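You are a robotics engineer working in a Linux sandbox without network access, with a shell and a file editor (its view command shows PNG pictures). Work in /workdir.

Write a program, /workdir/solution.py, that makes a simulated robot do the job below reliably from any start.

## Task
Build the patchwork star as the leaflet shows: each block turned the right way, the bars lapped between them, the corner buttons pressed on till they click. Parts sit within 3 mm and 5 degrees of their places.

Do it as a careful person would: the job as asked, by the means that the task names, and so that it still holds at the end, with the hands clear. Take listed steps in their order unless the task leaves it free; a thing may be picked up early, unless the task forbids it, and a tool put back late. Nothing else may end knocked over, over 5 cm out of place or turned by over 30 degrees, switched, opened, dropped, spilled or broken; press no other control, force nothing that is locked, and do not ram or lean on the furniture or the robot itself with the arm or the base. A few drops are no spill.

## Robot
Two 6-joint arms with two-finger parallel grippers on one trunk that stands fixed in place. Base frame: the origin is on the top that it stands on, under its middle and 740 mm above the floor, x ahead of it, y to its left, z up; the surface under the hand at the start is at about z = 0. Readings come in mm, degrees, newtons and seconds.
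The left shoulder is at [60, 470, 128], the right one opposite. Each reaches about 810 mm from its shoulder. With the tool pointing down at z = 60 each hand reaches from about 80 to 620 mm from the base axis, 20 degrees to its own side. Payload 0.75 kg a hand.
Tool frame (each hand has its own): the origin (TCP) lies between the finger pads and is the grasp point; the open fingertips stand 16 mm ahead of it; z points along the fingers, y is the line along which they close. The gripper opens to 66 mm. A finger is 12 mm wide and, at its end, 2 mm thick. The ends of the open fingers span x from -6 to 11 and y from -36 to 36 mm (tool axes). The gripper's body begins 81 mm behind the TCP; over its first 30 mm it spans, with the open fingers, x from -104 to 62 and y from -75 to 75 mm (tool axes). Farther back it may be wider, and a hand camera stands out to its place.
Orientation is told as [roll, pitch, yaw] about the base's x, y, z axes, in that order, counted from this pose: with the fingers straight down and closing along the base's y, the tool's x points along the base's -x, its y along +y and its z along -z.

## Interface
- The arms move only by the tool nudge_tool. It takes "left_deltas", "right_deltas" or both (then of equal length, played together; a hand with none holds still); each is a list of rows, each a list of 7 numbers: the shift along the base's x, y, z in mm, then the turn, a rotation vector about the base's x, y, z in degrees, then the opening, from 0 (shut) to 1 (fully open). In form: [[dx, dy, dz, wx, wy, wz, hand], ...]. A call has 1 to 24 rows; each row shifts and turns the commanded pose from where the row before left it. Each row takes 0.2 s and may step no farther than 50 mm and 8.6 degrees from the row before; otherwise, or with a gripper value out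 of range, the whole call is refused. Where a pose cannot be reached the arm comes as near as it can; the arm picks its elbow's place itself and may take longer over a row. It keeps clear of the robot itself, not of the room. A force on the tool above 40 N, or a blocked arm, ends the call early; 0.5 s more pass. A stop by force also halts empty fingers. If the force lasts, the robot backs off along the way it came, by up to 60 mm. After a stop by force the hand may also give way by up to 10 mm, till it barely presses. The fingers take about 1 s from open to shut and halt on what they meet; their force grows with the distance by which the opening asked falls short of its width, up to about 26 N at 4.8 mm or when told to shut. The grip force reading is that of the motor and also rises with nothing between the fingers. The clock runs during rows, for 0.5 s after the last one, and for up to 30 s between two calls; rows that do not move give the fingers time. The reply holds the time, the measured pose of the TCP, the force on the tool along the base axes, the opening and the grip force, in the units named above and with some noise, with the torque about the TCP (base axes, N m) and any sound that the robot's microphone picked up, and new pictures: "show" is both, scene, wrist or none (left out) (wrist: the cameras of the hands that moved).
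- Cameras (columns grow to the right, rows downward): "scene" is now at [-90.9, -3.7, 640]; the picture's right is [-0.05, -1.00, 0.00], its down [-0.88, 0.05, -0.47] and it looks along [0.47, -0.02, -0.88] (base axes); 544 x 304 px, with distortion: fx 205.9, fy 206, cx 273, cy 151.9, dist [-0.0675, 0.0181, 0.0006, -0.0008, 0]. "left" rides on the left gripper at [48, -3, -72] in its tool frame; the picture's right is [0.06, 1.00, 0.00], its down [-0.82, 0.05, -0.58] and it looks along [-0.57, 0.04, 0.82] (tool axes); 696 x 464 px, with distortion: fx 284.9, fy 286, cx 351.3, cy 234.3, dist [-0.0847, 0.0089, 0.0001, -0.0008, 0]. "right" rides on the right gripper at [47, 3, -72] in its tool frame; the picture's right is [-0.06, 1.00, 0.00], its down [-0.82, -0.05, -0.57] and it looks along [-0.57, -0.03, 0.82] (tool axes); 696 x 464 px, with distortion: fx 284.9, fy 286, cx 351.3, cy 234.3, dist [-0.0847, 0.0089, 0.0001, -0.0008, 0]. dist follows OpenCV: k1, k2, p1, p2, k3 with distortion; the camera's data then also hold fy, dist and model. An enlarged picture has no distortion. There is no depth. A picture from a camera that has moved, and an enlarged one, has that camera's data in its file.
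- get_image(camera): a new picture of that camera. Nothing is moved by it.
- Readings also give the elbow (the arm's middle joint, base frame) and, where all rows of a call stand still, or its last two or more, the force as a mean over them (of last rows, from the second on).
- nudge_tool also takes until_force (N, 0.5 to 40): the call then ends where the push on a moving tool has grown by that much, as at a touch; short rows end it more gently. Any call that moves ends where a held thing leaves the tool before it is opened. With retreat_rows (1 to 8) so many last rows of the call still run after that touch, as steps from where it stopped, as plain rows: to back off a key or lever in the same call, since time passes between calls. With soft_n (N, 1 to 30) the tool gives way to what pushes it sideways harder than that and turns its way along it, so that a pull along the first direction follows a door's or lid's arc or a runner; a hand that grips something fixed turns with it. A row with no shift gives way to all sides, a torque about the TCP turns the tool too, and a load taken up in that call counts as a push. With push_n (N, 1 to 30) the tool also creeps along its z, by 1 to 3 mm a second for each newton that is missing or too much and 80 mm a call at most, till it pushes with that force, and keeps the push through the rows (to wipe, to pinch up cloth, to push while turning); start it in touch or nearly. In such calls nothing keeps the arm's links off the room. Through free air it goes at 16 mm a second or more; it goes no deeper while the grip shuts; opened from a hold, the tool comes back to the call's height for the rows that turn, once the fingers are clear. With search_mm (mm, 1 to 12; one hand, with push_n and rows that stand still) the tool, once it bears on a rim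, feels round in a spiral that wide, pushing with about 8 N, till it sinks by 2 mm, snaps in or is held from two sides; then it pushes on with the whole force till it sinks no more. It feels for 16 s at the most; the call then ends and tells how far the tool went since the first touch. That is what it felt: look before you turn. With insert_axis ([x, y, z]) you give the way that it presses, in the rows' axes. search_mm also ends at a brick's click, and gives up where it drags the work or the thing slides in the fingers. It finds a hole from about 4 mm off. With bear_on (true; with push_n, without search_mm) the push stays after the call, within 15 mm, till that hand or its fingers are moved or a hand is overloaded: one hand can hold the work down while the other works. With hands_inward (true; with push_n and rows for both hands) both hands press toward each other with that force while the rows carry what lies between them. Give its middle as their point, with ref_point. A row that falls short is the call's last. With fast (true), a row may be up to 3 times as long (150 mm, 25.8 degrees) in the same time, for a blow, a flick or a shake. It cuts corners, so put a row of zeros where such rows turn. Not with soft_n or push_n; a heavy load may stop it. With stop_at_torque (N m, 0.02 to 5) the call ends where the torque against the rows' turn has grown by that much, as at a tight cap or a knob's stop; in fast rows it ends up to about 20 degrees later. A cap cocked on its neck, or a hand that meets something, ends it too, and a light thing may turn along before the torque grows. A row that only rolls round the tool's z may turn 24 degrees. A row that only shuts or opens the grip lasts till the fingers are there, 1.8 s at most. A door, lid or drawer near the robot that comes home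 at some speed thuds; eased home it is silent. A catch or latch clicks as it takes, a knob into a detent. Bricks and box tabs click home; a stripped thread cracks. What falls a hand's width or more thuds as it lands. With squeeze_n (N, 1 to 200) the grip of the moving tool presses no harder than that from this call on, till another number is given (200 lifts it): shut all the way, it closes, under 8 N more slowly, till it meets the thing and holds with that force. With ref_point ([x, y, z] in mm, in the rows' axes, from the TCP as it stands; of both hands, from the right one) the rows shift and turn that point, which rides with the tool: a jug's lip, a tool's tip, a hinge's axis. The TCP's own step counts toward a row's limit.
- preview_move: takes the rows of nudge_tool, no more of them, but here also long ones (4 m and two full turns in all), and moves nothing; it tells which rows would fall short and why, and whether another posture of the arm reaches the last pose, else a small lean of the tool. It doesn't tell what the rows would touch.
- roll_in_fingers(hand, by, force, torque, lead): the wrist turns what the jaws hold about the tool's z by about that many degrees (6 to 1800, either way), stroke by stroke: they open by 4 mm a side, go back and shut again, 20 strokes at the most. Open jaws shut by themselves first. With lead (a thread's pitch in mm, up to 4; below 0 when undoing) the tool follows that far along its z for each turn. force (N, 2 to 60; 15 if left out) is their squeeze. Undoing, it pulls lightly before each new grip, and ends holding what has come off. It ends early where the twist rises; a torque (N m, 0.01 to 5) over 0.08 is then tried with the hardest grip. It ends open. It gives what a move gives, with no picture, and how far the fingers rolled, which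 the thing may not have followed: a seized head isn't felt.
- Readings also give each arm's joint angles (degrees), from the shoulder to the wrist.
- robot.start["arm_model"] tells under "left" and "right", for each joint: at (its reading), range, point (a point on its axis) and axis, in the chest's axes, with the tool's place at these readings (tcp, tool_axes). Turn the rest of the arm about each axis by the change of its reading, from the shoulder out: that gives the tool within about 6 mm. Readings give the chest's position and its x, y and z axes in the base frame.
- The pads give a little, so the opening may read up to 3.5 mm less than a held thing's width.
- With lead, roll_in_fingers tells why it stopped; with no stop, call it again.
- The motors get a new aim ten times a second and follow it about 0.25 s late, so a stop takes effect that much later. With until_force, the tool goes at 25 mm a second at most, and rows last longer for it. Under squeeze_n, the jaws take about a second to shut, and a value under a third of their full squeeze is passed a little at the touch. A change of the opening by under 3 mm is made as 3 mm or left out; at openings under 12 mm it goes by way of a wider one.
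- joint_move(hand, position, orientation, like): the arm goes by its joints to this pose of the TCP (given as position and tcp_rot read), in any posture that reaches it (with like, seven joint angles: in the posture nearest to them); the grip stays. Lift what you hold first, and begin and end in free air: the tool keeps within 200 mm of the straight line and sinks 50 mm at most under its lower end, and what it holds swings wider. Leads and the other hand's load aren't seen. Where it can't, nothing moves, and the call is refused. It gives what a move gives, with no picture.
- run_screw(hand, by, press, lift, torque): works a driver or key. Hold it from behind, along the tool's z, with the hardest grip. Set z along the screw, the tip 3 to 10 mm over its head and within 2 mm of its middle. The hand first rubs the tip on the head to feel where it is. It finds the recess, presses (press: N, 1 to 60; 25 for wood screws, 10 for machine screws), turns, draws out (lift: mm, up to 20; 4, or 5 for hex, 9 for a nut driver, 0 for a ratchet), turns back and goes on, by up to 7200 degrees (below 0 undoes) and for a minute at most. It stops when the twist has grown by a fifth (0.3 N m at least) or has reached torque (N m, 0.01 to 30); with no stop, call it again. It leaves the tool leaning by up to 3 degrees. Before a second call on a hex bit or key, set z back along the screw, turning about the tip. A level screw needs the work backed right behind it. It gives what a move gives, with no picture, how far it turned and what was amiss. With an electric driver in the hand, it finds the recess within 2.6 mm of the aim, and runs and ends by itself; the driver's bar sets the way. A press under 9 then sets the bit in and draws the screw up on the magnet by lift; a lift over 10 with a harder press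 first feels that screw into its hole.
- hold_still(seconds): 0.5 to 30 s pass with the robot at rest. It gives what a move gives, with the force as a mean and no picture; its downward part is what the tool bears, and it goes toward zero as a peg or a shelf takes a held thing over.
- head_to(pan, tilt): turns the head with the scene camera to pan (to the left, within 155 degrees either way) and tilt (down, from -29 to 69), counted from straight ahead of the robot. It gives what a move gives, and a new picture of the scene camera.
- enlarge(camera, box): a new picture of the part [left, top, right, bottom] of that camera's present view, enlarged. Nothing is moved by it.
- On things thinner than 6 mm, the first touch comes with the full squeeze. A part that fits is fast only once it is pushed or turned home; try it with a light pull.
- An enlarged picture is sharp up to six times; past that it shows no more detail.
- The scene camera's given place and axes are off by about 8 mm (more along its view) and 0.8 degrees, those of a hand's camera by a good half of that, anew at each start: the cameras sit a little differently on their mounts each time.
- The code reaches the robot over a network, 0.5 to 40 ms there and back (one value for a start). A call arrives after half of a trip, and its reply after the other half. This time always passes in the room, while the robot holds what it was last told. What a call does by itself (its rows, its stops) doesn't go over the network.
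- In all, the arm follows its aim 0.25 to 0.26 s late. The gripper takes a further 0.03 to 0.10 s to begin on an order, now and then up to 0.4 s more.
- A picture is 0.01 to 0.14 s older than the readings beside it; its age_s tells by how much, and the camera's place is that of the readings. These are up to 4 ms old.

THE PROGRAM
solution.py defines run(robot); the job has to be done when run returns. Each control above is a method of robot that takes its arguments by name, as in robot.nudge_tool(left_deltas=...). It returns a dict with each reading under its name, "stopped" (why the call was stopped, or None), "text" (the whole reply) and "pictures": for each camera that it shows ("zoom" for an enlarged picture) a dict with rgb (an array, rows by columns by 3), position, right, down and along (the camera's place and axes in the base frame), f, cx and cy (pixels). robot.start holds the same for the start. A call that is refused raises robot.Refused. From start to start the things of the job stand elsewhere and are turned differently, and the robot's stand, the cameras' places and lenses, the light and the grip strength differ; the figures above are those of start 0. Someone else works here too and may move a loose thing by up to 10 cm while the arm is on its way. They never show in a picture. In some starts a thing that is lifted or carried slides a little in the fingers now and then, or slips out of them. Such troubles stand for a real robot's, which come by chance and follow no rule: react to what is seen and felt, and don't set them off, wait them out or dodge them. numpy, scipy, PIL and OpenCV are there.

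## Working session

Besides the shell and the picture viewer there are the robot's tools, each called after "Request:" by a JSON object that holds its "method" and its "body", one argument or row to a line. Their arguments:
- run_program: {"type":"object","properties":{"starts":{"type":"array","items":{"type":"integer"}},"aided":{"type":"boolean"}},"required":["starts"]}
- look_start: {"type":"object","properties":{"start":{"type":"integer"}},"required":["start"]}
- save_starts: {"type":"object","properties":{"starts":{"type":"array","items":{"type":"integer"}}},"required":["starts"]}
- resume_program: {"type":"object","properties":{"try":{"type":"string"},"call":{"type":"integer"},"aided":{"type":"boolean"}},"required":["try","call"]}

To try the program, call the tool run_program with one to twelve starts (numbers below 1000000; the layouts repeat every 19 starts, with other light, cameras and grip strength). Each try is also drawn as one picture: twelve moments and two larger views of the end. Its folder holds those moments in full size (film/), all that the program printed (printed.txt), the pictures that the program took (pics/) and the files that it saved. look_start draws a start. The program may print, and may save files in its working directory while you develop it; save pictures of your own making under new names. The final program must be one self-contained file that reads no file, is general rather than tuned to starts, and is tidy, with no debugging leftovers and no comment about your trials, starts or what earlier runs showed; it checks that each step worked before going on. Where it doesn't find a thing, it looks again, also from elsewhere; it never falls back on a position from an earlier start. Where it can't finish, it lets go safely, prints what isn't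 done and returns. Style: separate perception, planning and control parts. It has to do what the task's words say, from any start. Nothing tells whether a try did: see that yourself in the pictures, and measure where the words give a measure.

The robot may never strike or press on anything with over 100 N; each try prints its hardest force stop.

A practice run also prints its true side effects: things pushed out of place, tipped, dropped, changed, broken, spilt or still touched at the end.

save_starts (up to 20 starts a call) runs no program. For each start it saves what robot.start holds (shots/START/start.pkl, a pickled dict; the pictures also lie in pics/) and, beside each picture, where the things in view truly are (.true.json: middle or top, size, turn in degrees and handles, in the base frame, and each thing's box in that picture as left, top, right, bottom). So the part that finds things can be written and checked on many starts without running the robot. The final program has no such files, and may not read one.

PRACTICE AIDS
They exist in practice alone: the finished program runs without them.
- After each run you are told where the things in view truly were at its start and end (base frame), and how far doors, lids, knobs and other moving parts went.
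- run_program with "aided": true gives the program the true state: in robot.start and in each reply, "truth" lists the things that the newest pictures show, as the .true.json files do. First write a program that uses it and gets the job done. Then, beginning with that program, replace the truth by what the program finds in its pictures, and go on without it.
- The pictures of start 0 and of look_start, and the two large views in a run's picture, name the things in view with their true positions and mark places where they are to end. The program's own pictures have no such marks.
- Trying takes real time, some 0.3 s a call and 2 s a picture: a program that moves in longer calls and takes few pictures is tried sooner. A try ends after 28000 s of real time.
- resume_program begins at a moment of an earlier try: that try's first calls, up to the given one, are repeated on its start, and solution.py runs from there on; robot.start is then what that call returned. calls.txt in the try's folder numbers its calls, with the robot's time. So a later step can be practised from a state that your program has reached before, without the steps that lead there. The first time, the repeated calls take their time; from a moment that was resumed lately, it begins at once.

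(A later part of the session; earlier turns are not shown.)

```bash
cd /workdir && cat src/90_job.py src/80_handle.py
```

```text
# ======================================================================================
# The job
# ======================================================================================


class Job:
    """Fills the slots step by step; after a setback it takes stock, clears up and plans anew."""

    PATIENCE = 12

    def __init__(self, robot):
        self.workshop = Workshop(robot)
        self.world, self.planner = self.workshop.world, self.workshop.planner
        self.troubles = (Setback, robot.Refused, ValueError)
        self.calibrated, self.inspected, self.visited = False, False, []

    def build(self):
        idle = 0
        while idle < self.PATIENCE:
            left = len(self.world.open_slots())
            try:
                if self.work():
                    return
            except self.troubles as trouble:
                dbg('SETBACK', trouble); isinstance(trouble, Setback) or print(traceback.format_exc()[-600:])  #DBG
                print(f"Setback: {trouble}.")
            idle = 0 if len(self.world.open_slots()) < left else idle + 1

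    def work(self):
        """Takes stock and works on from there; tells whether the star is finished."""
        self.free_hands()
        if not self.calibrated:
            self.workshop.calibrate()
            self.workshop.take_inventory()
            self.calibrated = True
        if not self.world.open_slots() and self.inspect():
            return True
        self.workshop.survey()
        dbg('SURVEY', len(self.world.parts), len(self.world.open_slots()))  #DBG
        while self.world.open_slots() and not self.world.strays() and self.make_move():
            self.planner.failures.clear()
        if self.world.strays():
            self.clear_up(self.world.strays()[0])
        return False

    def make_move(self):
        """Brings one part to its slot or toward it; where none can be had, shifts what may be in the way instead."""
        snapshot(self.workshop)  #DBG
        slots, parts, busy = self.world.next_slots(), self.world.next_parts(), self.workshop.busy
        if not parts:
            raise Setback(f"no {slots[0].kind.name} is to be found")
        move = self.planner.next_move(parts, slots, busy and busy.hand)
        if move is None:
            self.shift(parts[0])
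            return False
        dbg('MOVE', move.hand, move.part.kind.name, move.part.place[:2, 3], move.slot and move.slot.local[:2, 3], 'lean', round(180 - tilt_of(move.grip)), 'reach', round(np.linalg.norm((move.goal[:3, 3] - self.planner.kinematics[move.hand].shoulder)[:2])))  #DBG
        self.planner.failures.append(move.manner)
        stage(self, move)  #DBG
        if move.slot:
            Fitter(self.workshop, move).fill()
        else:
            handler = Handler(self.workshop, move)
            handler.take()
            handler.set_down()
        return True

    def clear_up(self, stray):
        """Presses a fallen part home if it has dropped into its slot, else picks it up."""
        snapshot(self.workshop)  #DBG
        for slot in self.world.next_slots():
            move = slot not in self.visited and lies_in(stray, slot, self.world.board) and self.planner.visit(stray, slot)
            if move:
                dbg('VISIT', move.hand, stray.kind.name)  #DBG
                self.visited.append(slot)
                Fitter(self.workshop, move).approve()
                return
        self.shift(stray)

    def shift(self, part):
        """Stands a part on the open table; where the fingers can't get at it, one of its neighbours."""
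        def gap(other):
            return clearance(carry(other.place, other.kind.shape.points), [(part.kind.shape, part.place)], 50)

        neighbours = sorted((other for other in self.world.parts if other is not part and gap(other) < 50), key=gap)
        move = next(filter(None, map(self.planner.rescue, [part] + neighbours)), None)
        if move is None:
            part.doubted = True
            raise Setback(f"the {part.kind.name} can't be gripped")
        dbg('RESCUE', move.hand, move.part.kind.name, move.part.middle, 'cost', move.cost, 'room', move.room, 'pad', carry(move.grip, PAD_POINT), 'dir', move.grip[:3, 2])  #DBG
        self.planner.failures.append(move.manner)
        Handler(self.workshop, move).take()
        self.put_down(self.workshop.arms[move.hand])

    def put_down(self, arm):
        """Stands what a hand holds on the open table; a bar that it can't stand upright changes hands first."""
        kind, grip = arm.cargo.kind, inverse(arm.cargo.place)
        if kind.family == "bar" and grip[2, 2] > -0.5:
            move = self.planner.handover(arm.hand, arm.cargo)
            if move:
                dbg('HANDOVER', move.hand, move.part.middle, round(yaw_of(move.part.place)), 'cost', move.cost, 'pad', carry(move.grip, PAD_POINT))  #DBG
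                self.planner.failures.append(move.manner)
                Handler(self.workshop, move).take_over()
                return self.put_down(self.workshop.arms[move.hand])
        view = self.workshop.glance()
        spots = [spot for spot in self.planner.free_spots(arm.cargo) if view.bare(kind, spot)]
        move = self.planner.putting_down(arm.hand, arm.cargo, spots)
        dbg('PUT', len(spots), move and (move.goal[:3, 3], round(tilt_of(move.goal)), move.cost))  #DBG
        return Handler(self.workshop, move).set_down(insist=True) if move else arm.abandon()

    def free_hands(self):
        """Draws the hands clear of the table's things, and puts down what one of them still holds."""
        arms = [arm for arm in self.workshop.arms.values() if arm.away and self.calibrated]
        for arm in sorted(arms, key=lambda each: each.holding):
            if arm.holding and not any(other.holding for other in arms if other is not arm):
                self.workshop.make_room(arm)
                arm.rise_to(CARRY_HEIGHT)
                self.put_down(arm)
            else:
                arm.release()

    def inspect(self):
        """A last look at the whole star; a slot that does not show its part's colours is opened once more."""
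        self.workshop.rest()
        view = self.workshop.glance()
        snapshot(self.workshop)  #DBG
        wrong = [] if self.inspected else [slot for slot in self.world.slots if not shows_colours(view, self.world, slot)]
        self.inspected = True
        for slot in wrong:
            slot.filled = False
        return not wrong

    def leave(self):
        """Lets go safely, parks the hands and tells what is left to do."""
        try:
            for arm in self.workshop.arms.values():
                if arm.holding:
                    arm.abandon()
                elif arm.away:
                    arm.release()
            self.workshop.rest()
        except self.troubles as trouble:
            print(f"The hands are not parked: {trouble}.")
        left = [slot.kind.name for slot in self.world.open_slots()]
        print(f"Not in place: {', '.join(left)}." if left else "The star is finished.")


def run(robot):
    robot = Rec(robot)  #DBG
    job = Job(robot)
    restore(job)  #DBG
    try:
        job.build()
    finally:
        job.leave()
        robot.save()  #DBG

# ======================================================================================
# Control: taking, setting down and fitting in
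# ======================================================================================


class Handler:
    """Takes the part of a planned move, from where it lies or from the other hand, and sets it down."""

    def __init__(self, workshop, move):
        self.workshop, self.world, self.move = workshop, workshop.world, move
        self.arm, self.other = workshop.arms[move.hand], workshop.arms[other_hand(move.hand)]
        self.kind = move.part.kind

    @property
    def place(self):
        return self.arm.tool @ self.arm.cargo.place

    def see_part(self, guess, reaches, tolerance):
        """Measures where the part to be taken lies for this hand."""
        view, place, stray = self.workshop.view(self.arm), guess, self.move.part.stray
        others = self.world.bodies(without=self.move.part) + [(HAND, self.other.tool)]
        for reach in reaches:
            fit = fit_part(view.picture, self.kind, place, others, reach, (5, 5, 4, 1, 1, 1) if stray else (8, 8, 5, 0.3, 0.3, 5))
            place = fit.place
        keep('hover', hand=self.arm.hand, kind=self.kind.name, cam=view.picture.place, tool=self.arm.tool, place=place, board=self.world.board, filled=[x.filled for x in self.world.slots])  #DBG
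        dbg('hover', round(fit.quality, 2), round(view.likeness(self.kind, place), 2), pose_twist(inverse(guess) @ place))  #DBG
        if fit.quality < (0.55 if self.kind is BUTTON else 0.68) or np.linalg.norm(place[:2, 3] - guess[:2, 3]) > tolerance:
            raise Setback(f"the {self.kind.name} is not where it was")
        if stray:
            return place
        if not turned_right(view, self.kind, place) or not right_way_up([view.picture], self.kind, place):
            raise Setback(f"the {self.kind.name} does not lie as it seemed to")
        return level_pose(*place[:3, 3], yaw_of(guess if self.kind is BUTTON else place))

    def see_held(self, pictures, others=(), fresh=False):
        """Measures how the part sits in the fingers."""
        if not self.arm.holding:
            raise Setback(f"the {self.kind.name} has slipped out")
        fit = track_held(pictures, self.kind, self.place, self.arm.tool, others, fresh)
        dbg('  held', round(fit.quality, 2), pose_twist(inverse(self.place) @ fit.place))  #DBG
        if fit.quality > 0.5:
            self.arm.cargo.place = inverse(self.arm.tool) @ fit.place
        return fit.quality > 0.5

    def grasp(self, place):
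        """Comes down on the part, with two looks on the way, and closes the fingers on it."""
        arm, grip = self.arm, self.move.grip
        width = grip_width(self.kind, grip)
        arm.opening = min(1.0, (width + self.move.room) / FULL_GAP)
        self.workshop.swing(arm, backed_off(place @ grip, CARRY_HEIGHT))
        place = self.see_part(place, (12, 6) if self.move.part.stray else (24, 8), 16)
        outline = carry(inverse(pad_frame(place @ grip)) @ place, self.kind.shape.points)
        arm.settle(backed_off(place @ grip, outline[abs(outline[:, 0]) < 30, 2].max() + 17), 2.5)
        place = self.see_part(place, (8,), 6)
        arm.move(backed_off(place @ grip, 1), 0.3)
        arm.settle(place @ grip, 1.5, 2)
        dbg('at part', pose_twist(inverse(place @ grip) @ arm.tool), arm.force)  #DBG
        held = inverse(arm.tool) @ place
        arm.open_to(0)
        dbg('gripped', arm.gap, arm.force)  #DBG
        if abs(arm.gap - width + 1) > 3:
            arm.open_to(width + self.move.room)
            raise Setback(f"the fingers did not close on the {self.kind.name}")
        arm.cargo = Part(self.kind, held)

    def take(self):
        self.workshop.make_room(self.arm)
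        self.move.part.doubted = True
        self.grasp(self.move.part.place)
        self.world.parts.remove(self.move.part)
        self.arm.rise_to(CARRY_HEIGHT)
        self.see_held([self.arm.picture()], fresh=True)

    def take_over(self):
        """Has the other hand hold out the bar, and takes it from there."""
        giver = self.other
        self.workshop.go(giver, self.move.part.place @ inverse(giver.cargo.place))
        giver.relax()
        self.grasp(giver.tool @ giver.cargo.place)
        giver.release()
        self.workshop.make_room(self.arm)
        self.see_held([self.arm.picture()], fresh=True)

    def set_down(self, insist=False):
        """Stands the part at the goal; unless told to insist, keeps hold of it where something else lies there."""
        def over_goal(height):
            return shifted(self.move.goal, height * UP) @ inverse(self.arm.cargo.place)

        self.workshop.go(self.arm, over_goal(CARRY_HEIGHT))
        self.see_held([self.arm.picture()])
        self.arm.move(over_goal(8))
        self.arm.move(over_goal(-2), 0.15, touching=True)
        height = self.place[2, 3] - self.move.goal[2, 3]
        dbg('down', pose_twist(inverse(self.move.goal) @ self.place), self.arm.force)  #DBG
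        if height > 5 and not insist:
            raise Setback(f"something lies where the {self.kind.name} was to be put down")
        self.world.parts.append(settled(Part(self.kind, shifted(self.place, -height * UP))))
        self.arm.release()


class Fitter(Handler):
    """Brings the part of a planned move into its slot, and makes sure that it sits there."""

    TRIMS = ((0, 0), (0, 0), (1.5, 0), (-1.5, 0), (0, 1), (0, -1), (3, 0), (-3, 0))
    LIGHT_PUSH, FIRM_PUSH, HARD_PUSH = 8.0, 18.0, 30.0

    def __init__(self, workshop, move):
        super().__init__(workshop, move)
        self.slot, self.clicks = move.slot, self.arm.clicks
        self.board, self.seat_on_board = self.world.board, inverse(self.world.board) @ move.goal

    @property
    def seat(self):
        return self.board @ self.seat_on_board

    @property
    def error(self):
        return misplacement(self.kind, self.place, self.seat)

    @property
    def ends(self):
        return end_heights(self.kind, self.place, self.seat)

    @property
    def clicked(self):
        return self.arm.clicks > self.clicks

    def over_seat(self, height, aside=(0, 0)):
        grip = inverse(self.arm.cargo.place) if self.arm.cargo else self.move.grip
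        return self.seat @ level_pose(*aside, height) @ grip

    def built(self):
        return [(shape, self.board @ local) for shape, local in self.world.assembly()]

    def fill(self):
        self.take()
        self.workshop.go(self.arm, self.over_seat(CARRY_HEIGHT - self.seat[2, 3]))
        self.fit_in()
        self.make_sure(by_sight=True)

    def approve(self):
        """Makes sure of a part that has dropped into its slot."""
        self.workshop.go(self.arm, self.over_seat(CARRY_HEIGHT - self.seat[2, 3]))
        self.make_sure(by_sight=False)
        self.world.parts.remove(self.move.part)

    def see_board(self, pushing=False, with_head=True):
        """Measures where the board stands for this hand; returns its picture and, for a dark bar, one of the head."""
        picture, part = self.arm.picture(pushing), [(self.kind.shape, self.place if self.arm.cargo else self.seat)]
        fit = track_board(picture, self.world, part)
        dbg('  board', round(fit.quality, 2), len(fit.points), pose_twist(inverse(self.world.board) @ fit.place))  #DBG
        if fit.quality < 0.6:
            raise Setback("the board is not where it was")
        self.world.board, self.board = levelled(fit.place), fit.place
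        if self.kind is DARK and with_head:
            from_head = self.workshop.close_up(carry(self.seat, lattice((-135, 135), (-45, 45), (0, 70))))
            fit = refine([from_head], self.world.assembly(), self.board, HEAD_SPREAD, part, (20, 6))
            from_head.place = self.board @ inverse(fit.place) @ from_head.place
            keep('head', cam=from_head.place, outline=self.arm.outline())  #DBG
            dbg('  head', round(fit.quality, 2))  #DBG
            if fit.quality > 0.6:
                return [picture, from_head]
        return [picture]

    def look(self, pushing=False, with_head=True):
        """Measures the seat and the held part together."""
        k = len(REC[0].log)  #DBG
        pictures = self.see_board(pushing, with_head)
        if not self.see_held(pictures, self.built()):
            raise Setback(f"the {self.kind.name} sits badly in the fingers")
        keep('look', k=k, hand=self.arm.hand, kind=self.kind.name, cam=pictures[0].place, tool=self.arm.tool, place=self.place, board=self.board, seat=self.seat, filled=[x.filled for x in self.world.slots])  #DBG
        dbg('look', self.error, self.arm.force)  #DBG

    def fit_in(self):
        """Lines the part up over its seat and sinks it; where it catches, draws it out and aims a little aside."""
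        arm, top = self.arm, self.slot.catches[0]
        by_fixed_bar = self.kind.family == "block" and self.slot.local[1, 3] > PITCH / 2
        aside = self.seat_on_board[:2, :2].T @ (0, -3 * by_fixed_bar)
        self.look(with_head=False)
        arm.settle(self.over_seat(max(top, BAR_HEIGHT * by_fixed_bar) + 15, aside), 2)
        for attempt, trim in enumerate(self.TRIMS):
            arm.move(self.over_seat(top + 9, aside))
            self.look()
            for height in (top + 5.5, top + 2):
                arm.move(self.over_seat(height, trim))
            dbg('ready', self.error, arm.force)  #DBG
            if arm.force[2] > self.LIGHT_PUSH and self.ends[1] > top + 5:
                raise Setback(f"something is in the way of the {self.kind.name}")
            if all(self.sink_past(catch, trim) for catch in self.slot.catches):
                self.sink_home()
                dbg('RESULT', self.kind.name, self.slot.local[:2, 3], 'tries', attempt + 1)  #DBG
                arm.release()
                return
            self.draw_out(top + 15)
        raise Setback(f"the {self.kind.name} does not go in")

    def sink_past(self, catch, trim):
        """Lowers the part a little below the height of a catch; tells whether it slid past."""
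        for depth in (3, 5, 7, 9):
            if self.ends.mean() < catch - 2.2 or self.arm.force[2] > self.LIGHT_PUSH:
                break
            self.arm.move(self.over_seat(catch - depth, trim), 0.07, touching=True)
            dbg('tap', self.error, self.arm.force)  #DBG
        if self.kind.family == "bar":
            self.look(pushing=True)
        low, high = self.ends
        return low + high < 2 * (catch - 1.8) and high - low < 3.5

    def sink_home(self):
        """Lowers the part down its guides till the fingers can go no lower, or a button clicks."""
        end = HANDLING[self.kind.family].short_of_seat
        for goal in (end, end - 2):
            if self.error[2] > end + 0.8 and self.arm.force[2] < self.LIGHT_PUSH:
                self.arm.move(self.over_seat(goal, self.error[:2] / 2), 0.1, touching=True)
                dbg('sink', self.error, self.arm.force)  #DBG
        if self.kind is BUTTON:
            self.bear_down(self.FIRM_PUSH)

    def draw_out(self, height):
        """Lifts the part off its guides; a bar is kept level on the way, or it would wedge on a pin."""
        for _ in range(8 * (self.kind.family == "bar")):
            low, high = self.ends
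            if low > self.slot.catches[0]:
                break
            if self.arm.force[2] < -self.LIGHT_PUSH:
                self.arm.release()
                raise Setback(f"the {self.kind.name} is stuck")
            self.arm.move(self.over_seat(max(high + 3, low + 7), self.error[:2]), 0.15, touching=True)
            self.look()
        self.arm.move(self.over_seat(height, self.error[:2]), 0.25)

    def bear_down(self, push):
        """Pushes down, giving way to the side, till a click or till the push is reached."""
        arm = self.arm
        for _ in range(20):
            if self.clicked or arm.force[2] > push:
                break
            sideways = np.linalg.norm(arm.force[:2])
            arm.nudge((*(0.5 * arm.force[:2] * max(0.0, 1 - 4 / (sideways + 1e-9))), -2, 0, 0, 0))
            dbg('bear', arm.tool[:3, 3], arm.force, 'CLICK' * self.clicked)  #DBG

    def make_sure(self, by_sight):
        """Looks at the part in its slot, and presses it home unless it is plainly there or has clicked."""
        k = len(REC[0].log)  #DBG
        pictures = self.see_board()
        fit = track_seated(pictures, self.kind, self.seat, self.built())
        keep('check', k=k, hand=self.arm.hand, kind=self.kind.name, cam=pictures[0].place, tool=self.arm.tool, place=fit.place, board=self.board, seat=self.seat, filled=[x.filled for x in self.world.slots])  #DBG
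        dbg('CHECK', round(fit.quality, 2), pose_twist(inverse(self.seat) @ fit.place))  #DBG
        x, y, height, turn = misplacement(self.kind, fit.place, self.seat)
        if self.kind is BUTTON and self.clicked:
            self.slot.filled = True
        elif fit.quality > 0.5 and np.hypot(x, y) < 2.5 and abs(turn) < 3:
            plain = by_sight and self.kind is not BUTTON and height < 2
            self.slot.filled = plain or self.press_home() or self.press_home()
        if not self.slot.filled:
            raise Setback(f"the {self.kind.name} does not sit in its place")

    def press_home(self):
        """Presses on the part's top, a bar's toward both ends; tells whether it was felt to sit down."""
        heights = [self.press(along) for along in ((-PITCH, PITCH) if self.kind.family == "bar" else [0])]
        return self.clicked or max(np.abs(heights)) < (2 if self.kind is BUTTON else 3.2)

    def press(self, along):
        """Presses with the shut fingertips; returns how far over its height in the finished star they met the part."""
        arm, turn = self.arm, self.arm.tool[:3, :3]
        spot = carry(self.seat, (along, 0, self.kind.height))
        tool = pose(spot - turn @ FINGERTIP, turn)
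        arm.open_to(0)
        arm.settle(shifted(tool, 22 * UP), 2)
        arm.move(shifted(tool, 9 * UP), 0.2, touching=True)
        if arm.force[2] < self.LIGHT_PUSH:
            arm.move(shifted(tool, 2 * UP), 0.1, touching=True)
        self.bear_down(self.HARD_PUSH if self.kind is BUTTON else 1.5 * self.LIGHT_PUSH)
        self.see_board(pushing=True, with_head=False)
        height = carry(inverse(self.seat) @ arm.tool, FINGERTIP)[2] - self.kind.height
        dbg('press', height, arm.force, 'CLICK' * self.clicked)  #DBG
        arm.relax()
        arm.rise_to(CARRY_HEIGHT + 10)
        return height
```

```bash
cd /workdir && cat src/50_plan.py
```

```text
# ======================================================================================
# Planning: grips, relays and ways clear of everything on the table
# ======================================================================================

FULL_GAP = 66.0
TAKING_ROOM, LEAVING_ROOM = 14.0, 7.0
FINGERTIP = np.array([2.5, 0.0, 15.3])
TIP_REACH = 6.3
CARRY_HEIGHT = 72.0


@dataclass(frozen=True)
class Handling:
    """How a family of parts is gripped; short_of_seat is left to go when the fingertips reach its neighbours."""

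    tip_height: float
    short_of_seat: float
    yaw_step: int
    lean_costs: tuple


HANDLING = {
    "block": Handling(5.5, 0, 90, ((12, 0), (24, 0), (0, 0.3), (-12, 2))),
    "bar": Handling(15, 5, 180, ((0, 0), (10, 0), (22, 3), (-12, 1))),
    "button": Handling(2.5, 0, 20, ((12, 0), (0, 0.3), (24, 0.3))),
}


def box_points(low, high, step):
    points = lattice(*(np.linspace(a, b, int((b - a) / step) + 2) for a, b in zip(low, high)))
    return points[((points == low) | (points == high)).any(1)]


def finger_points():
    rows = []
    for z in (15.5, 13, 10, 6, 1, -5, -12, -20, -30, -40, -52):
        half, thick = 6.3 + 0.4 * (15.5 - z), np.interp(-z, (-16, 16, 52), (2, 13, 24))
        rows.append(lattice(np.linspace(-half, half, 7) + PAD_POINT[0], (0, thick), [z]))
    return np.vstack(rows)


FINGER = finger_points()
PALM_BOXES = [((-24, -76, -111), (18, 76, -78)), ((-112, -24, -135), (-30, 24, -94)),
              ((30, -14, -110), (62, 14, -70)), ((-45, -45, -245), (45, 45, -111))]
PALM_PIECES = [box_points(*box, step) for box, step in zip(PALM_BOXES, (20, 16, 16, 30))]
PALM = np.vstack(PALM_PIECES)
HAND = Shape(PALM_BOXES + [slab(2.5, 0, 16, 25, -8, 16), slab(2.5, 0, 26, 34, -32, -8), slab(2.5, 0, 33, 40, -78, -32)],
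             step=100)
JOINT_HOUSING = box_points((-40, -40, -40), (40, 40, 40), 100)


def hand_points(gap):
    finger = FINGER + (0, min(gap, FULL_GAP) / 2, 0)
    return np.vstack([finger, finger * (1, -1, 1), PALM])


def grip_pose(kind, yaw, lean):
    """The tool's pose in the frame of the upright part that it holds."""
    slant = np.radians(abs(lean))
    height = HANDLING[kind.family].tip_height + TIP_REACH * (np.cos(slant) + np.sin(slant))
    return tool_pose((0, 0, height), yaw, lean) @ pose(-PAD_POINT)


def grip_width(kind, grip):
    return kind.height if abs(grip[2, 1]) > 0.7 else kind.width


def restings(kind, grip):
    """The ways in which a grip can stand a part on the table, as (quarter turns from upright, pose), best first.

    Where the fingertips stand out below the part, it is let go from a few millimetres up.
    """
    if abs(grip[2, 1]) > 0.7:
        return []
    axis, ways = unit(grip[:3, 1] * (1, 1, 0)), []
    for quarters in [0] if kind.family == "bar" else (0, 1, -1, 2):
        turned = pose(matrix=rotation(90 * quarters * axis))
        resting = shifted(turned, -np.r_[carry(turned, kind.middle)[:2], carry(turned, kind.shape.points)[:, 2].min()])
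        fingers, palm = (carry(resting @ grip, points)[:, 2].min() for points in (FINGER, PALM))
        if fingers > -7 and palm > 8:
            ways.append((abs(quarters), shifted(resting, max(0, -1.5 - fingers) * UP)))
    return ways


@functools.cache
def rescue_grips(kind):
    """Grips from all sides for a part that may lie any way up, each with a cost for the turns that it leaves to do."""
    if kind.family == "bar":
        options = itertools.product((0, 90, 180, -90), (0, -18, 18, -57, 57, -75, 75), (7, 3), (0, 180), (0, 12, -12))
    else:
        depth = 3.5 if kind is BUTTON else 6
        options = itertools.product((0, 180), [0], [depth], range(0, 360, HANDLING[kind.family].yaw_step), range(-90, 91, 10))
    grips = []
    for roll, along, depth, yaw, lean in options:
        face = (kind.width if roll % 180 else kind.height) / 2
        grip = (pose(kind.middle, rotation((roll, 0, 0))) @ tool_pose((along, 0, face - depth), yaw, lean) @ pose(-PAD_POINT))
        quarters = [abs(roll) / 90] if kind.family == "bar" else [way[0] for way in restings(kind, grip)]
        if quarters:
            grips.append((grip, 20 * quarters[0] + abs(along) / 40 + abs(lean - 10) / 40 + 8 / depth))
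    return grips


def at_carry_height(tool, place):
    """The tool's pose straight over a part at this place, high enough to clear all that is built."""
    return shifted(tool, (CARRY_HEIGHT - place[2, 3]) * UP)


def backed_off(tool, distance):
    """The tool's pose drawn back along its pads, as nearly upward as they allow."""
    return shifted(tool, distance * pad_frame(tool)[:3, 2])


def rest_pose(hand):
    return tool_pose((280, 470 if hand == "left" else -470, 260), 0, 0)


def other_hand(hand):
    return HANDS[1 - HANDS.index(hand)]


def joint_route(first, last, fractions):
    return [first + fraction * (last - first) for fraction in fractions]


@dataclass
class Move:
    """One hand takes a part with a grip, opened by so much room, and brings it to a goal: a slot or a spot."""

    hand: str
    part: Part
    grip: np.ndarray
    cost: float
    goal: np.ndarray = None
    slot: Slot = None
    room: float = TAKING_ROOM

    @property
    def manner(self):
        return self.hand, self.part.kind, round(tilt_of(self.grip))


def cheapest(moves):
    return min(moves, key=lambda move: move.cost, default=None)


class Planner:
    RELAY_COST, FAILURE_COST, COSTLY = 1.5, 2.5, 10.0

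    def __init__(self, world, kinematics):
        self.world, self.kinematics = world, kinematics
        self.failures = []

    def margin(self, hand, tools):
        return min(self.kinematics[hand].margin(self.kinematics[hand].solve(tool)) for tool in tools)

    def wary(self, move):
        """The same move, made dearer for each time that its like has failed."""
        move.cost += self.FAILURE_COST * self.failures.count(move.manner)
        return move

    def stances(self, hand, kind, place, room, bodies):
        """The cost of each grip (yaw, lean) with which a hand can come down on an upright part at this place."""
        handling, costs = HANDLING[kind.family], {}
        if np.linalg.norm((place[:3, 3] - self.kinematics[hand].shoulder)[:2]) > 700:
            return costs
        points, bodies = hand_points(kind.width + room), bodies + [ROBOT_FEET]
        for yaw, (lean, lean_cost) in itertools.product(range(0, 360, handling.yaw_step), handling.lean_costs):
            low = place @ grip_pose(kind, yaw, lean)
            tools = (low, at_carry_height(low, place))
            margin = self.margin(hand, tools)
            if margin > 3:
                free = clearance(np.vstack([carry(tool, points) for tool in tools]), bodies)
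                if free > 1.5:
                    costs[yaw, lean] = lean_cost / 2 + 8 / margin + 5 / free
        return costs

    def pairings(self, hand, part, takes, goal, leaves, slot):
        """Moves that join a way to take the part with a way to leave it at the goal."""
        return [self.wary(Move(hand, part, grip_pose(part.kind, yaw, lean), a + b, goal @ level_pose(0, 0, 0, later - yaw), slot))
                for (yaw, lean), a in takes.items() for (later, same), b in leaves.items()
                if same == lean and (later - yaw) % part.kind.symmetry == 0]

    def takes(self, hand, part):
        return self.stances(hand, part.kind, part.place, TAKING_ROOM, self.world.bodies(without=part))

    def leaves(self, hand, slot, without=None):
        """Grips to fill a slot; the farther out the arm works, the less finely it moves."""
        goal = shifted(self.world.board @ slot.local, HANDLING[slot.kind.family].short_of_seat * UP)
        reach = np.linalg.norm((goal[:3, 3] - self.kinematics[hand].shoulder)[:2])
        costs = self.stances(hand, slot.kind, goal, LEAVING_ROOM, self.world.bodies(without))
        return {grip: cost + reach / 100 + max(0, reach - 590) / 8 for grip, cost in costs.items()}

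    def next_move(self, parts, slots, busy_hand):
        """The best move that brings one of the parts to one of the slots, or toward it."""
        takes = {(hand, part): self.takes(hand, part) for hand in HANDS for part in parts}
        leaves = {(hand, slot): self.leaves(hand, slot) for hand in HANDS for slot in slots}
        pairs = [(part, slot) for part in parts for slot in slots if part.kind is slot.kind]
        moves = [move for hand in HANDS for part, slot in pairs for move in
                 self.pairings(hand, part, takes[hand, part], self.world.board @ slot.local, leaves[hand, slot], slot)]
        if all(move.cost > self.COSTLY for move in moves):
            pairs.sort(key=lambda pair: sum(min([99, *(cost for hand in HANDS for cost in costs[hand, key].values())])
                                            for costs, key in zip((takes, leaves), pair)))
            moves += next(filter(None, (self.relays(part, slot, takes, leaves) for part, slot in pairs)), [])
        return min(moves, key=lambda move: move.cost + (move.hand != busy_hand), default=None)

    def visit(self, part, slot):
        """The move by which a hand would have brought a part to the slot that it lies in."""
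        return cheapest(Move(hand, part, grip_pose(slot.kind, *grip), cost, self.world.board @ slot.local, slot)
                        for hand in HANDS for grip, cost in self.leaves(hand, slot, part).items())

    def free_spots(self, part):
        """Poses on the open table in front of the robot at which the part has room all round."""
        bodies = self.world.bodies(without=part) + [ROBOT_FEET]
        yaws = {"block": (0, 45), "bar": range(0, 180, 30), "button": [0]}[part.kind.family]
        spots = [level_pose(x, y, 0, yaw) for x, y, _ in lattice(np.arange(100, 470, 30), np.arange(-390, 391, 30), [0])
                 for yaw in yaws]
        return [spot for spot in spots if clearance(carry(spot, part.kind.shape.points[::3]), bodies, 24) >= 20]

    def relays(self, part, slot, takes, leaves):
        """Moves to a spot on the table from which some hand can bring the part to the slot."""
        bodies, goal, moves = self.world.bodies(without=part), self.world.board @ slot.local, []
        if not any(takes[hand, part] for hand in HANDS) or not any(leaves[hand, slot] for hand in HANDS):
            return moves
        spots = sorted(self.free_spots(part), key=lambda spot: np.linalg.norm(spot[:2, 3] - (160, 0)))
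        quarters = range(0, part.kind.symmetry, 90) if part.kind.family == "block" else [0]
        for spot in (spot @ level_pose(0, 0, 0, yaw) for spot in spots for yaw in quarters):
            there = {hand: self.stances(hand, part.kind, spot, TAKING_ROOM, bodies) for hand in HANDS}
            first = cheapest(move for hand in HANDS
                             for move in self.pairings(hand, part, takes[hand, part], spot, there[hand], None))
            second = cheapest(move for hand in HANDS
                              for move in self.pairings(hand, part, there[hand], goal, leaves[hand, slot], slot))
            if first and second:
                first.cost += second.cost + self.RELAY_COST
                moves.append(first)
            if len(moves) >= 16:
                break
        return moves

    def rescue(self, part):
        """The best way to take a part however it lies."""
        bodies, moves = self.world.bodies(without=part) + [ROBOT_FEET, TABLE], []
        for (grip, cost), hand in itertools.product(rescue_grips(part.kind), HANDS):
            tool = part.place @ grip
            if tool[2, 2] > -0.55 or abs(tool[2, 1]) > 0.75 or moves and cost > moves[0].cost:
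                continue
            tools = [backed_off(tool, distance) for distance in (0, 12, 30, CARRY_HEIGHT)]
            margin = self.margin(hand, (tool, tools[-1], shifted(tool, 50 * UP)))
            for room in (TAKING_ROOM, TAKING_ROOM / 2) if margin > 3 else ():
                points = hand_points(grip_width(part.kind, grip) + room)
                free = clearance(np.vstack([carry(each, points) for each in tools]), bodies)
                if free > 0.5:
                    move = Move(hand, part, grip, cost + 16 / margin + 4 / free + 40 / room, room=room)
                    moves = [cheapest(moves + [self.wary(move)])]
        return cheapest(moves)

    def handover(self, giver, cargo):
        """The move by which the other hand takes a held bar in mid-air, a quarter turn nearer to upright."""
        taker, held, moves = other_hand(giver), inverse(cargo.place), []
        bodies, points = self.world.bodies() + [ROBOT_FEET], hand_points(FULL_GAP)
        for grip, cost in rescue_grips(cargo.kind):
            if grip[2, 2] > held[2, 2] - 0.6 or abs(grip[:3, 2] @ held[:3, 2]) > 0.3 or abs(grip[0, 3] - held[0, 3]) < 68:
                continue
            up = -grip[:3, 2] - held[:3, 2]
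            roll = pose(matrix=rotation((np.degrees(np.arctan2(up[1], up[2])), 0, 0)))
            for x, yaw in itertools.product((240, 290, 340), range(0, 360, 15)):
                place = level_pose(x, 0, 170, yaw) @ roll
                giving, taking = place @ held, place @ grip
                if giving[1, 2] * self.kinematics[giver].shoulder[1] > 0 or abs(giving[1, 2]) < 0.55:
                    continue
                tools = {hand: (tool, backed_off(tool, CARRY_HEIGHT)) for hand, tool in ((giver, giving), (taker, taking))}
                margin = min(self.margin(hand, poses) for hand, poses in tools.items())
                if margin > 5 and clearance(np.vstack([carry(tool, points) for tool in (giving, taking)]), bodies, 30) > 25:
                    moves.append(self.wary(Move(taker, Part(cargo.kind, place, stray=True), grip, cost + 40 / margin, room=24)))
        return cheapest(moves)

    def putting_down(self, hand, cargo, spots):
        """A move that stands what a hand holds on one of these spots, as nearly upright as its grip allows."""
        kind, grip, bodies = cargo.kind, inverse(cargo.place), self.world.bodies() + [ROBOT_FEET]
        points = hand_points(kind.width + TAKING_ROOM)

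        def moves(resting, turn):
            for spot in spots:
                goal = spot @ level_pose(0, 0, 0, turn) @ resting
                tools = (goal @ grip, shifted(goal @ grip, CARRY_HEIGHT * UP))
                margin = self.margin(hand, tools)
                if margin > 6 and clearance(np.vstack([carry(tool, points) for tool in tools]), bodies) > 8:
                    yield Move(hand, cargo, grip, np.linalg.norm(goal[:2, 3] - (200, 0)) / 100 + 20 / margin, goal)

        for quarters, resting in restings(kind, grip):
            turns = range(0, 360, {"block": 90, "bar": 180, "button": 45}[kind.family])
            best = list(filter(None, (cheapest(moves(resting, turn)) for turn in turns)))
            for move in best if quarters else ():
                sequel = self.rescue(Part(kind, move.goal, stray=True))
                move.cost += sequel.cost if sequel else 100
            if best:
                return cheapest(best)
        return None

    def way(self, hand, first, last, points, route, obstacles):
        """Stations, as joint angles, on a way from first to last on which the hand's points touch nothing."""
        kinematics, bodies = self.kinematics[hand], self.world.bodies() + [ROBOT_FEET, TABLE] + obstacles
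        ends = [kinematics.forward(angles) for angles in (first, last)]

        def room(stations):
            steps = [angles for a, b in zip([first] + stations, stations)
                     for angles in route(a, b, np.linspace(0.04, 0.96, 24))]
            if min(map(kinematics.margin, steps)) < -4:
                return -np.inf
            return clearance(np.vstack([carry(kinematics.forward(angles), points) for angles in steps]), bodies, 14)

        detours = [[]]
        for shift in ((-50, 0, 20), (-100, 0, 30), (0, 0, 50), (-160, 0, 40), (60, 0, 30), (-50, 0, 110)):
            near_first, near_last = (kinematics.solve(shifted(tool, shift)) for tool in ends)
            detours += [vias for vias in ([near_last], [near_first], [near_first, near_last])
                        if all(kinematics.margin(via) > 0 for via in vias)]
        best, most = [], -np.inf
        for vias in detours:
            found = room(vias + [last])
            if found > most + 1:
                best, most = vias, found
            if most >= 13:
                break
        return best + [last] if most > 0 else None

    def outlooks(self, hand, mount, target, distances, lowest):
        """Joint angles at which the hand's camera has the target ahead of its fingers, and the hand is clear of all."""
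        kinematics, options = self.kinematics[hand], []
        points, bodies = hand_points(FULL_GAP), self.world.bodies() + [ROBOT_FEET]
        for yaw, lean, roll, distance in itertools.product(range(-180, 180, 30), (0, 20, 40), (-25, 0, 25), distances):
            turn = rotation((0, 0, yaw)) @ rotation((roll, 0, 0)) @ rotation((0, lean, 0)) @ FINGERS_DOWN
            tool = pose(target - turn @ carry(mount, distance * np.array([0, -0.29, 0.96])), turn)
            angles, placed = kinematics.solve(tool), carry(tool, points)
            if (kinematics.margin(angles) > 8 and abs(angles[5]) < 150 and placed[:, 2].min() > lowest
                    and clearance(placed, bodies, 50) > 45):
                options.append(angles)
        return options

    def viewpoints(self, hand, mount, count=7):
        """Joint angles, as unlike each other as can be, from which the hand's camera sees the board."""
        options = self.outlooks(hand, mount, self.world.board[:3, 3], (210, 290), 95)
        weighted = np.array(options) * (1, 1, 1, 1, 1, 0.4)
        chosen = [np.argmin(np.linalg.norm(weighted - weighted.mean(0), axis=1))]
        while len(chosen) < count:
            chosen.append(np.argmax(np.min([np.linalg.norm(weighted - weighted[index], axis=1) for index in chosen], 0)))
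        return [options[chosen[0]]] + sorted((options[index] for index in chosen[1:]), key=lambda angles: angles[5])

    def lookouts(self, hand, mount, target, eye, random):
        """Two poses of the tool for a close look at the target, from other sides than an eye; they vary each time."""
        outlooks = self.outlooks(hand, mount, target, (190, 240), 115)
        tools = [self.kinematics[hand].forward(angles) for angles in outlooks]
        if not tools:
            return []
        sights = np.array([(tool @ mount)[:3, 3] - target for tool in tools])
        distances = np.linalg.norm(sights, axis=1)
        sights /= distances[:, None]
        merit = 0.5 * sights[:, 2] - distances / 500 + random.uniform(0, 0.15, len(tools))
        novelty, chosen = np.minimum(np.linalg.norm(sights - unit(eye - target), axis=1), 0.7), []
        for _ in range(2):
            best = np.argmax(merit + novelty)
            novelty = np.minimum(novelty, np.linalg.norm(sights - sights[best], axis=1))
            chosen.append(tools[best])
        return chosen
```

```bash
cd /workdir && cat src/60_arm.py src/70_workshop.py
```

```text
# ======================================================================================
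# Control: one soft arm
# ======================================================================================


class Setback(Exception):
    """A step did not work out; the job takes stock and goes on from there."""


class Arm:
    """Drives one arm to true poses, allowing for its sag and for the friction of its joints.

    The robot takes only steps of its commanded pose, so aim is an estimate of that pose as joint angles.
    A joint starts to move once its aim leads by more than its PLAY.
    """

    PLAY = np.array([0.2, 0.85, 0.5, 0.2, 0.28, 0.25])
    SAG = np.array([0, 0.16, 0.04, 0.5, 0.5, 0])
    FINEST = np.array([0.03, 0.03, 0.04, 0.08, 0.08, 0.08])
    ROW_SHIFT, ROW_TURN, ROWS = 32.0, 7.0, 24
    CONTACT = 6.0

    def __init__(self, robot, hand):
        self.robot, self.hand = robot, hand
        self.model = ArmModel(robot.start, hand)
        self.kinematics = self.model.kinematics
        self.note(robot.start)
        self.aim = self.holding_aim(self.q)
        self.opening = min(1.0, self.gap / FULL_GAP)
        self.clicks = 0
        self.cargo = None

    def note(self, reply):
        self.reply = reply
        self.q = self.kinematics.read(reply, self.hand)
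        self.angles = self.model.true_angles(self.q)
        self.tool = self.kinematics.forward(self.angles)
        self.gap = reply[self.hand + "_finger_gap"]
        self.force = np.array(reply[self.hand + "_force"], float)

    def points(self):
        """Points on the outside of the hand and of what it carries, in the tool's frame."""
        points = hand_points(max(self.gap, self.opening * FULL_GAP))
        if self.cargo:
            points = np.vstack([points, carry(self.cargo.place, self.cargo.kind.shape.points[::3])])
        return points

    @property
    def holding(self):
        return self.cargo is not None and self.gap > grip_width(self.cargo.kind, inverse(self.cargo.place)) - 4

    @property
    def away(self):
        return np.linalg.norm(self.tool[:3, 3] - rest_pose(self.hand)[:3, 3]) > 40

    def bodies(self):
        """The hand and what it carries, each as (shape, pose)."""
        return [(HAND, self.tool)] + ([(self.cargo.kind.shape, self.tool @ self.cargo.place)] if self.cargo else [])

    def fingers(self):
        return [carry(self.tool, corners) for side in (-1, 1) for corners in finger_corners(self.gap, side)]

    def outline(self):
        """The whole arm as convex pieces, each given by its corners in the room."""
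        elbow, wrist, _, _ = self.kinematics.chain(self.angles)
        links = [np.vstack([end + JOINT_HOUSING, elbow + JOINT_HOUSING]) for end in (self.kinematics.shoulder, wrist)]
        return self.fingers() + [carry(self.tool, piece) for piece in PALM_PIECES] + links

    def holding_aim(self, q):
        return q - self.SAG * self.kinematics.load(q)

    def command(self, aims, **options):
        """Sends one row for each aim."""
        poses = [self.kinematics.forward(aim) for aim in [self.aim] + list(aims)]
        rows = [[*map(float, last[:3, 3] - first[:3, 3]), *map(float, rotation_vector(last[:3, :3] @ first[:3, :3].T)),
                 float(self.opening)] for first, last in zip(poses, poses[1:])]
        for begin in range(0, len(rows), self.ROWS):
            part = rows[begin:begin + self.ROWS]
            self.note(self.robot.nudge_tool(**{self.hand + "_deltas": part}, **options))
            self.aim = np.array(aims[begin + len(part) - 1])
            self.clicks += any(sound in str(self.reply.get("heard")) for sound in ("snap", "click"))
            if self.reply["stopped"]:
                self.aim = self.q.copy()
                raise Setback(f"the {self.hand} arm was stopped: {self.reply['stopped']}")

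    def follow(self, way, touching=False):
        """Moves along a list of true joint angles, one row each; in free air, learns where the aim stands."""
        expected, heading, aims = self.q, np.zeros(6), []
        for angles in way:
            goal = self.model.readings(angles)
            heading = np.sign(goal - expected) * (abs(goal - expected) > self.FINEST)
            expected = np.where(heading != 0, goal, expected)
            aims.append(self.holding_aim(expected) + self.PLAY * heading)
        before = self.q
        self.command(aims)
        if touching or self.force[2] > self.CONTACT:
            return
        lead = self.aim - self.holding_aim(self.q)
        moved = (heading != 0) & (abs(self.q - before) > self.FINEST)
        likely = np.where(moved, 0.35 * lead + 0.65 * self.PLAY * heading, lead)
        self.aim = self.aim - lead + np.clip(likely, -1.2 * self.PLAY, 1.2 * self.PLAY)

    def rows_between(self, first, last, route, pace=1.0):
        """True joint angles, row by row, from first to last, with a gentle end."""
        for count in itertools.count(1):
            fractions = np.arange(1, count + 1) / count
            way = route(first, last, fractions + 0.5 * fractions ** 2 * (1 - fractions))
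            if any(angles is None for angles in way):
                raise Setback(f"the {self.hand} arm cannot reach that far")
            poses = [self.kinematics.forward(angles) for angles in [first] + way]
            steps = np.array([pose_twist(inverse(a) @ b) for a, b in zip(poses, poses[1:])]).reshape(-1, 2, 3)
            if (np.linalg.norm(steps, axis=2) < pace * np.array([self.ROW_SHIFT, self.ROW_TURN])).all():
                return way

    def travel(self, stations, route):
        stations = [self.angles] + list(stations)
        self.follow([angles for first, last in zip(stations, stations[1:])
                     for angles in self.rows_between(first, last, route)])

    def angles_for(self, tool):
        angles = self.kinematics.solve(tool)
        if self.kinematics.margin(angles) < -4:
            raise Setback(f"the {self.hand} arm cannot reach that far")
        return angles

    def move(self, tool, pace=0.5, touching=False):
        self.follow(self.rows_between(self.angles, self.angles_for(tool), self.kinematics.route, pace), touching)

    def rise_to(self, height):
        """Moves up, slowly at first, till hand and cargo are at this height; empty fingers first slide out."""
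        out = UP if self.cargo else pad_frame(self.tool)[:3, 2]
        needed = max(height - carry(self.tool, self.points())[:, 2].min(), 0 if self.cargo else 35)
        for way in np.arange(needed, 3, -2):
            clear = shifted(self.tool, min(way, 35) * out)
            stations = [self.kinematics.solve(tool) for tool in (clear, shifted(clear, max(way - 35, 0) * UP))]
            if min(map(self.kinematics.margin, stations)) > -4:
                route = self.kinematics.route
                self.follow(self.rows_between(self.angles, stations[0], route, 0.25) + self.rows_between(*stations, route, 0.5))
                return

    def release(self):
        """Opens the fingers a little and draws them clear."""
        self.relax()
        self.open_to(self.gap + LEAVING_ROOM + 1)
        self.cargo = None
        self.rise_to(CARRY_HEIGHT + 10)

    def abandon(self):
        """Lowers the cargo onto whatever is under it and lets go."""
        for _ in range(40):
            if self.force[2] > self.CONTACT or carry(self.tool, self.points())[:, 2].min() < 0:
                break
            self.move(shifted(self.tool, -7 * UP), touching=True)
        self.release()

    def nudge(self, *twists, **options):
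        """Shifts and turns the aim, one row for each twist, along the room's axes and about the tool's middle."""
        aims, tool = [], self.kinematics.forward(self.model.true_angles(self.aim))
        for twist in twists:
            tool = pose(tool[:3, 3] + twist[:3], rotation(twist[3:]) @ tool[:3, :3])
            aims.append(self.model.readings(self.angles_for(tool)))
        self.command(aims, **options)

    def settle(self, tool, tolerance=1.5, tries=4):
        """Moves to a pose close by, and corrects until the tool is there."""
        for _ in range(tries):
            error = pose_twist(inverse(self.tool) @ tool)
            if np.linalg.norm(error[:3]) < tolerance and np.linalg.norm(error[3:]) < tolerance / 2:
                break
            self.move(tool)

    def open_to(self, gap):
        self.opening = float(np.clip(gap / FULL_GAP, 0, 1))
        self.command([self.aim] * 2)

    def relax(self):
        """Stops pushing."""
        self.command([self.holding_aim(self.q)])

    def picture(self, pushing=False):
        """A picture of the hand's camera, taken at rest."""
        self.command([self.aim if pushing else self.holding_aim(self.q)], show="wrist")
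        return Picture(self.reply["pictures"][self.hand], self.tool @ self.model.mount, self.fingers())

# ======================================================================================
# Control: looking about and moving through the room
# ======================================================================================


class Workshop:
    """The robot at its table: keeps the picture of the world up to date and moves the hands through it."""

    HEAD_TILT, SIDE_PANS = 55, (-25, 25)
    OVERVIEW_SLOPES, OVERVIEW_FOCAL = np.array([0.88, 0.46]), 600
    SEARCH_SPOTS = lattice((150, 420), (0, -250, 250, -500, 500), [0])[:, :2]

    def __init__(self, robot):
        self.robot = robot
        self.arms = {hand: Arm(robot, hand) for hand in HANDS}
        self.world = World()
        self.planner = Planner(self.world, {hand: arm.kinematics for hand, arm in self.arms.items()})
        self.head, self.head_correction = None, np.eye(4)
        self.whites = {}
        self.busy = None
        self.random = np.random.default_rng(0)

    def turn_head(self, pan):
        data = self.robot.head_to(pan=pan, tilt=self.HEAD_TILT)["pictures"]["scene"]
        self.head = Picture(data, camera_pose(data) @ self.head_correction)

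    def enlarged(self, corners):
        box = np.clip([corners.min(0), corners.max(0)], 0, self.head.size).astype(int).ravel().tolist()
        return self.robot.enlarge(camera="scene", box=box)["pictures"]["zoom"]

    def head_picture(self, data):
        return Picture(data, self.head.place, [piece for arm in self.arms.values() if arm.away for piece in arm.outline()])

    def overview(self, pan=0):
        """A sharp picture of the table from the head, joined from four enlarged ones."""
        self.turn_head(pan)
        middle, half = self.head.middle, self.head.focal * self.OVERVIEW_SLOPES
        tiles = [matched(self.enlarged(np.array([middle - 4 * np.array(side), middle + half * side])), self.head)
                 for side in itertools.product((-1, 1), repeat=2)]
        picture = self.head_picture(stitched(tiles, self.OVERVIEW_FOCAL))
        self.whites["scene"] = table_colour([picture])  #DBG
        return ColourView(picture, table_colour([picture]))

    def close_up(self, points):
        """An enlarged picture from the head that takes in these points."""
        if not self.head.sees(points).all():
            self.turn_head(float(np.degrees(np.arctan2(*points.mean(0)[1::-1])) / 2))
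        return self.head_picture(self.enlarged(self.head.project(points)))

    def look_for_board(self):
        """Returns an overview that shows the board, and the board's pose in it."""
        for pan in (0, 20, -20):
            view = self.overview(pan)
            fit = find_board(view, self.world)
            if fit.quality > 0.7:
                return view, fit.place
        raise Setback("the board is not to be seen")

    def aligned(self, view, seen_board):
        """The same view, with the camera put where the board's known pose says that it is."""
        view.picture.place = self.world.board @ inverse(seen_board) @ view.picture.place
        return ColourView(view.picture, view.white)

    def calibrate(self):
        """Learns the errors of both arms and of the head camera; begins anew if the board is moved meanwhile."""
        self.rest()
        view, seen = self.look_for_board()
        for _ in range(3):
            self.world.board = levelled(seen)
            self.world.fixtures = find_leaflets(self.aligned(view, seen))
            calibration, before = Calibration(self.robot.start, self.world.board), seen
            for hand, arm in self.arms.items():
                pictures = []
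                for angles in self.planner.viewpoints(hand, arm.model.mount):
                    self.go(arm, arm.kinematics.forward(angles), route=joint_route)
                    pictures.append(arm.picture())
                    calibration.add(hand, arm.q, pictures[-1], self.world.assembly())
                self.whites[hand] = table_colour(pictures)
            self.rest()
            view, seen = self.look_for_board()
            if calibration.sound() and np.abs(pose_twist(inverse(before) @ seen)).max() < 3:
                for hand, arm in self.arms.items():
                    arm.model = calibration.models[hand]
                    arm.note(arm.reply)
                self.world.board = levelled(calibration.board)
                self.head_correction = inverse(view.picture.place) @ self.world.board @ inverse(seen) @ view.picture.place
                return
        raise Setback("the arms' views of the board do not agree")

    def glance(self):
        """Finds the board anew and returns the overview."""
        view, seen = self.look_for_board()
        self.world.board = levelled(seen)
        return self.aligned(view, seen)

    def panned_view(self, pan):
        """An overview that is aligned on the board, where that is seen at its known place."""
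        view = self.overview(pan)
        fit = fit_edges([view.picture], self.world.assembly(), self.world.board, HEAD_SPREAD)
        return self.aligned(view, fit.place) if fit.quality > 0.7 else view

    def take_inventory(self):
        """Notes the parts as they are laid out, flat on the table."""
        for pan in (0, *self.SIDE_PANS):
            if self.world.missing():
                self.world.parts += find_parts(self.panned_view(pan), self.world.missing(), self.world.bodies())

    def survey(self):
        """Finds the board and the leaflets anew, and looks closely for parts that have moved, till one is a stray."""
        world, known = self.world, self.world.parts
        last_worked = [self.busy.tool[:2, 3]] if self.busy else []
        self.rest()
        overviews = [self.glance()]
        world.fixtures, world.parts = find_leaflets(overviews[0]), []
        seen, covered, lost = recall_parts(overviews[0], known, world.bodies())
        world.parts = seen + covered
        if world.missing():
            overviews += map(self.panned_view, self.SIDE_PANS)
        for kind in world.missing():
            if world.strays():
                break
            alike = [part for part in lost if part.kind is kind]
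            likely = [part.middle[:2] for part in alike] + last_worked
            if not self.seek(kind, overviews, likely, [part.place for part in alike]):
                for part in covered:
                    part.doubted = True

    def leads(self, kind, overviews, likely):
        """Where to look for a part, as (spot, radius, guessed poses, overview): the likely spots first.

        Spots where the head sees nothing of it come last, and only once the work can't go on without the part.
        """
        def facing(spot):
            return max(overviews, key=lambda view: -np.linalg.norm(view.picture.project([np.r_[spot, 0]]) - view.picture.middle))

        for spots in (likely, self.SEARCH_SPOTS):
            found = [rough_poses([facing(spot)], kind, self.world.bodies(), spot, REGION, 1, self.random)[0]
                     for spot in spots]
            for score, place in sorted(found, key=lambda pair: -pair[0]):
                if score > 0.9:
                    spot = carry(place, kind.middle)[:2]
                    yield spot, VICINITY, [place], facing(spot)
            if spots is likely or not self.world.next_parts():
                yield from ((spot, REGION, [], facing(spot)) for spot in spots)

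    def seek(self, kind, overviews, likely, last_poses):
        """Looks closely for a part that may lie any way up; tells whether it was found."""
        searched = []
        for spot, radius, guesses, overview in self.leads(kind, overviews, likely):
            if any(np.linalg.norm(spot - other) < 25 and radius <= reach for other, reach in searched):
                continue
            searched.append((spot, radius))
            dbg('SEEK', kind.name, spot, radius)  #DBG
            views, bodies = self.close_views(np.r_[spot, 15]), self.world.bodies()
            if views:
                views.append(overview)
                keep('seek', kind=kind.name, spot=spot, radius=radius, views=[(dict(rgb=cv2.imencode('.png', np.clip(v.picture.rgb, 0, 255).astype(np.uint8))[1], f=v.picture.focal[0], fy=v.picture.focal[1], cx=v.picture.middle[0] + .5, cy=v.picture.middle[1] + .5, dist=v.picture.distortion), v.picture.place, v.picture.blockers, v.white) for v in views]); snapshot(self)  #DBG
                guesses += [place for _, place in rough_poses(views, kind, bodies, spot, radius, 4, self.random)]
                guesses += last_poses
                guesses += [self.world.board @ slot.local for slot in self.world.next_slots() if slot.kind is kind]
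                part = find_stray(views, kind, bodies, guesses)
                if part:
                    dbg('FOUND', part.stray, part.middle, round(tilt_of(part.place))); keep('found', place=part.place)  #DBG
                    self.world.parts.append(part)
                    return True
        return False

    def close_views(self, target):
        """Two views of a target from the hand that gets nearest to it, or none."""
        for arm in sorted(self.arms.values(), key=lambda each: np.linalg.norm(each.kinematics.shoulder - target)):
            views = []
            for tool in self.planner.lookouts(arm.hand, arm.model.mount, target, self.head.place[:3, 3], self.random):
                arm.opening = 1.0
                self.go(arm, tool)
                views.append(self.view(arm))
            if views:
                return views
        return []

    def rest(self):
        for arm in self.arms.values():
            if arm.away:
                self.swing(arm, rest_pose(arm.hand))
        self.busy = None

    def make_room(self, arm):
        """Parks the other hand."""
        other = self.arms[other_hand(arm.hand)]
        if other.away:
            self.swing(other, rest_pose(other.hand))
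        self.busy = arm

    def go(self, arm, tool, route=None):
        self.make_room(arm)
        self.swing(arm, tool, route)

    def swing(self, arm, tool, route=None):
        self.busy, route = arm, route or arm.kinematics.route
        obstacles = self.arms[other_hand(arm.hand)].bodies()
        stations = self.planner.way(arm.hand, arm.angles, arm.angles_for(tool), arm.points(), route, obstacles)
        if not stations:
            raise Setback(f"the {arm.hand} hand finds no free way")
        arm.travel(stations, route)

    def view(self, arm):
        return ColourView(arm.picture(), self.whites[arm.hand])
```

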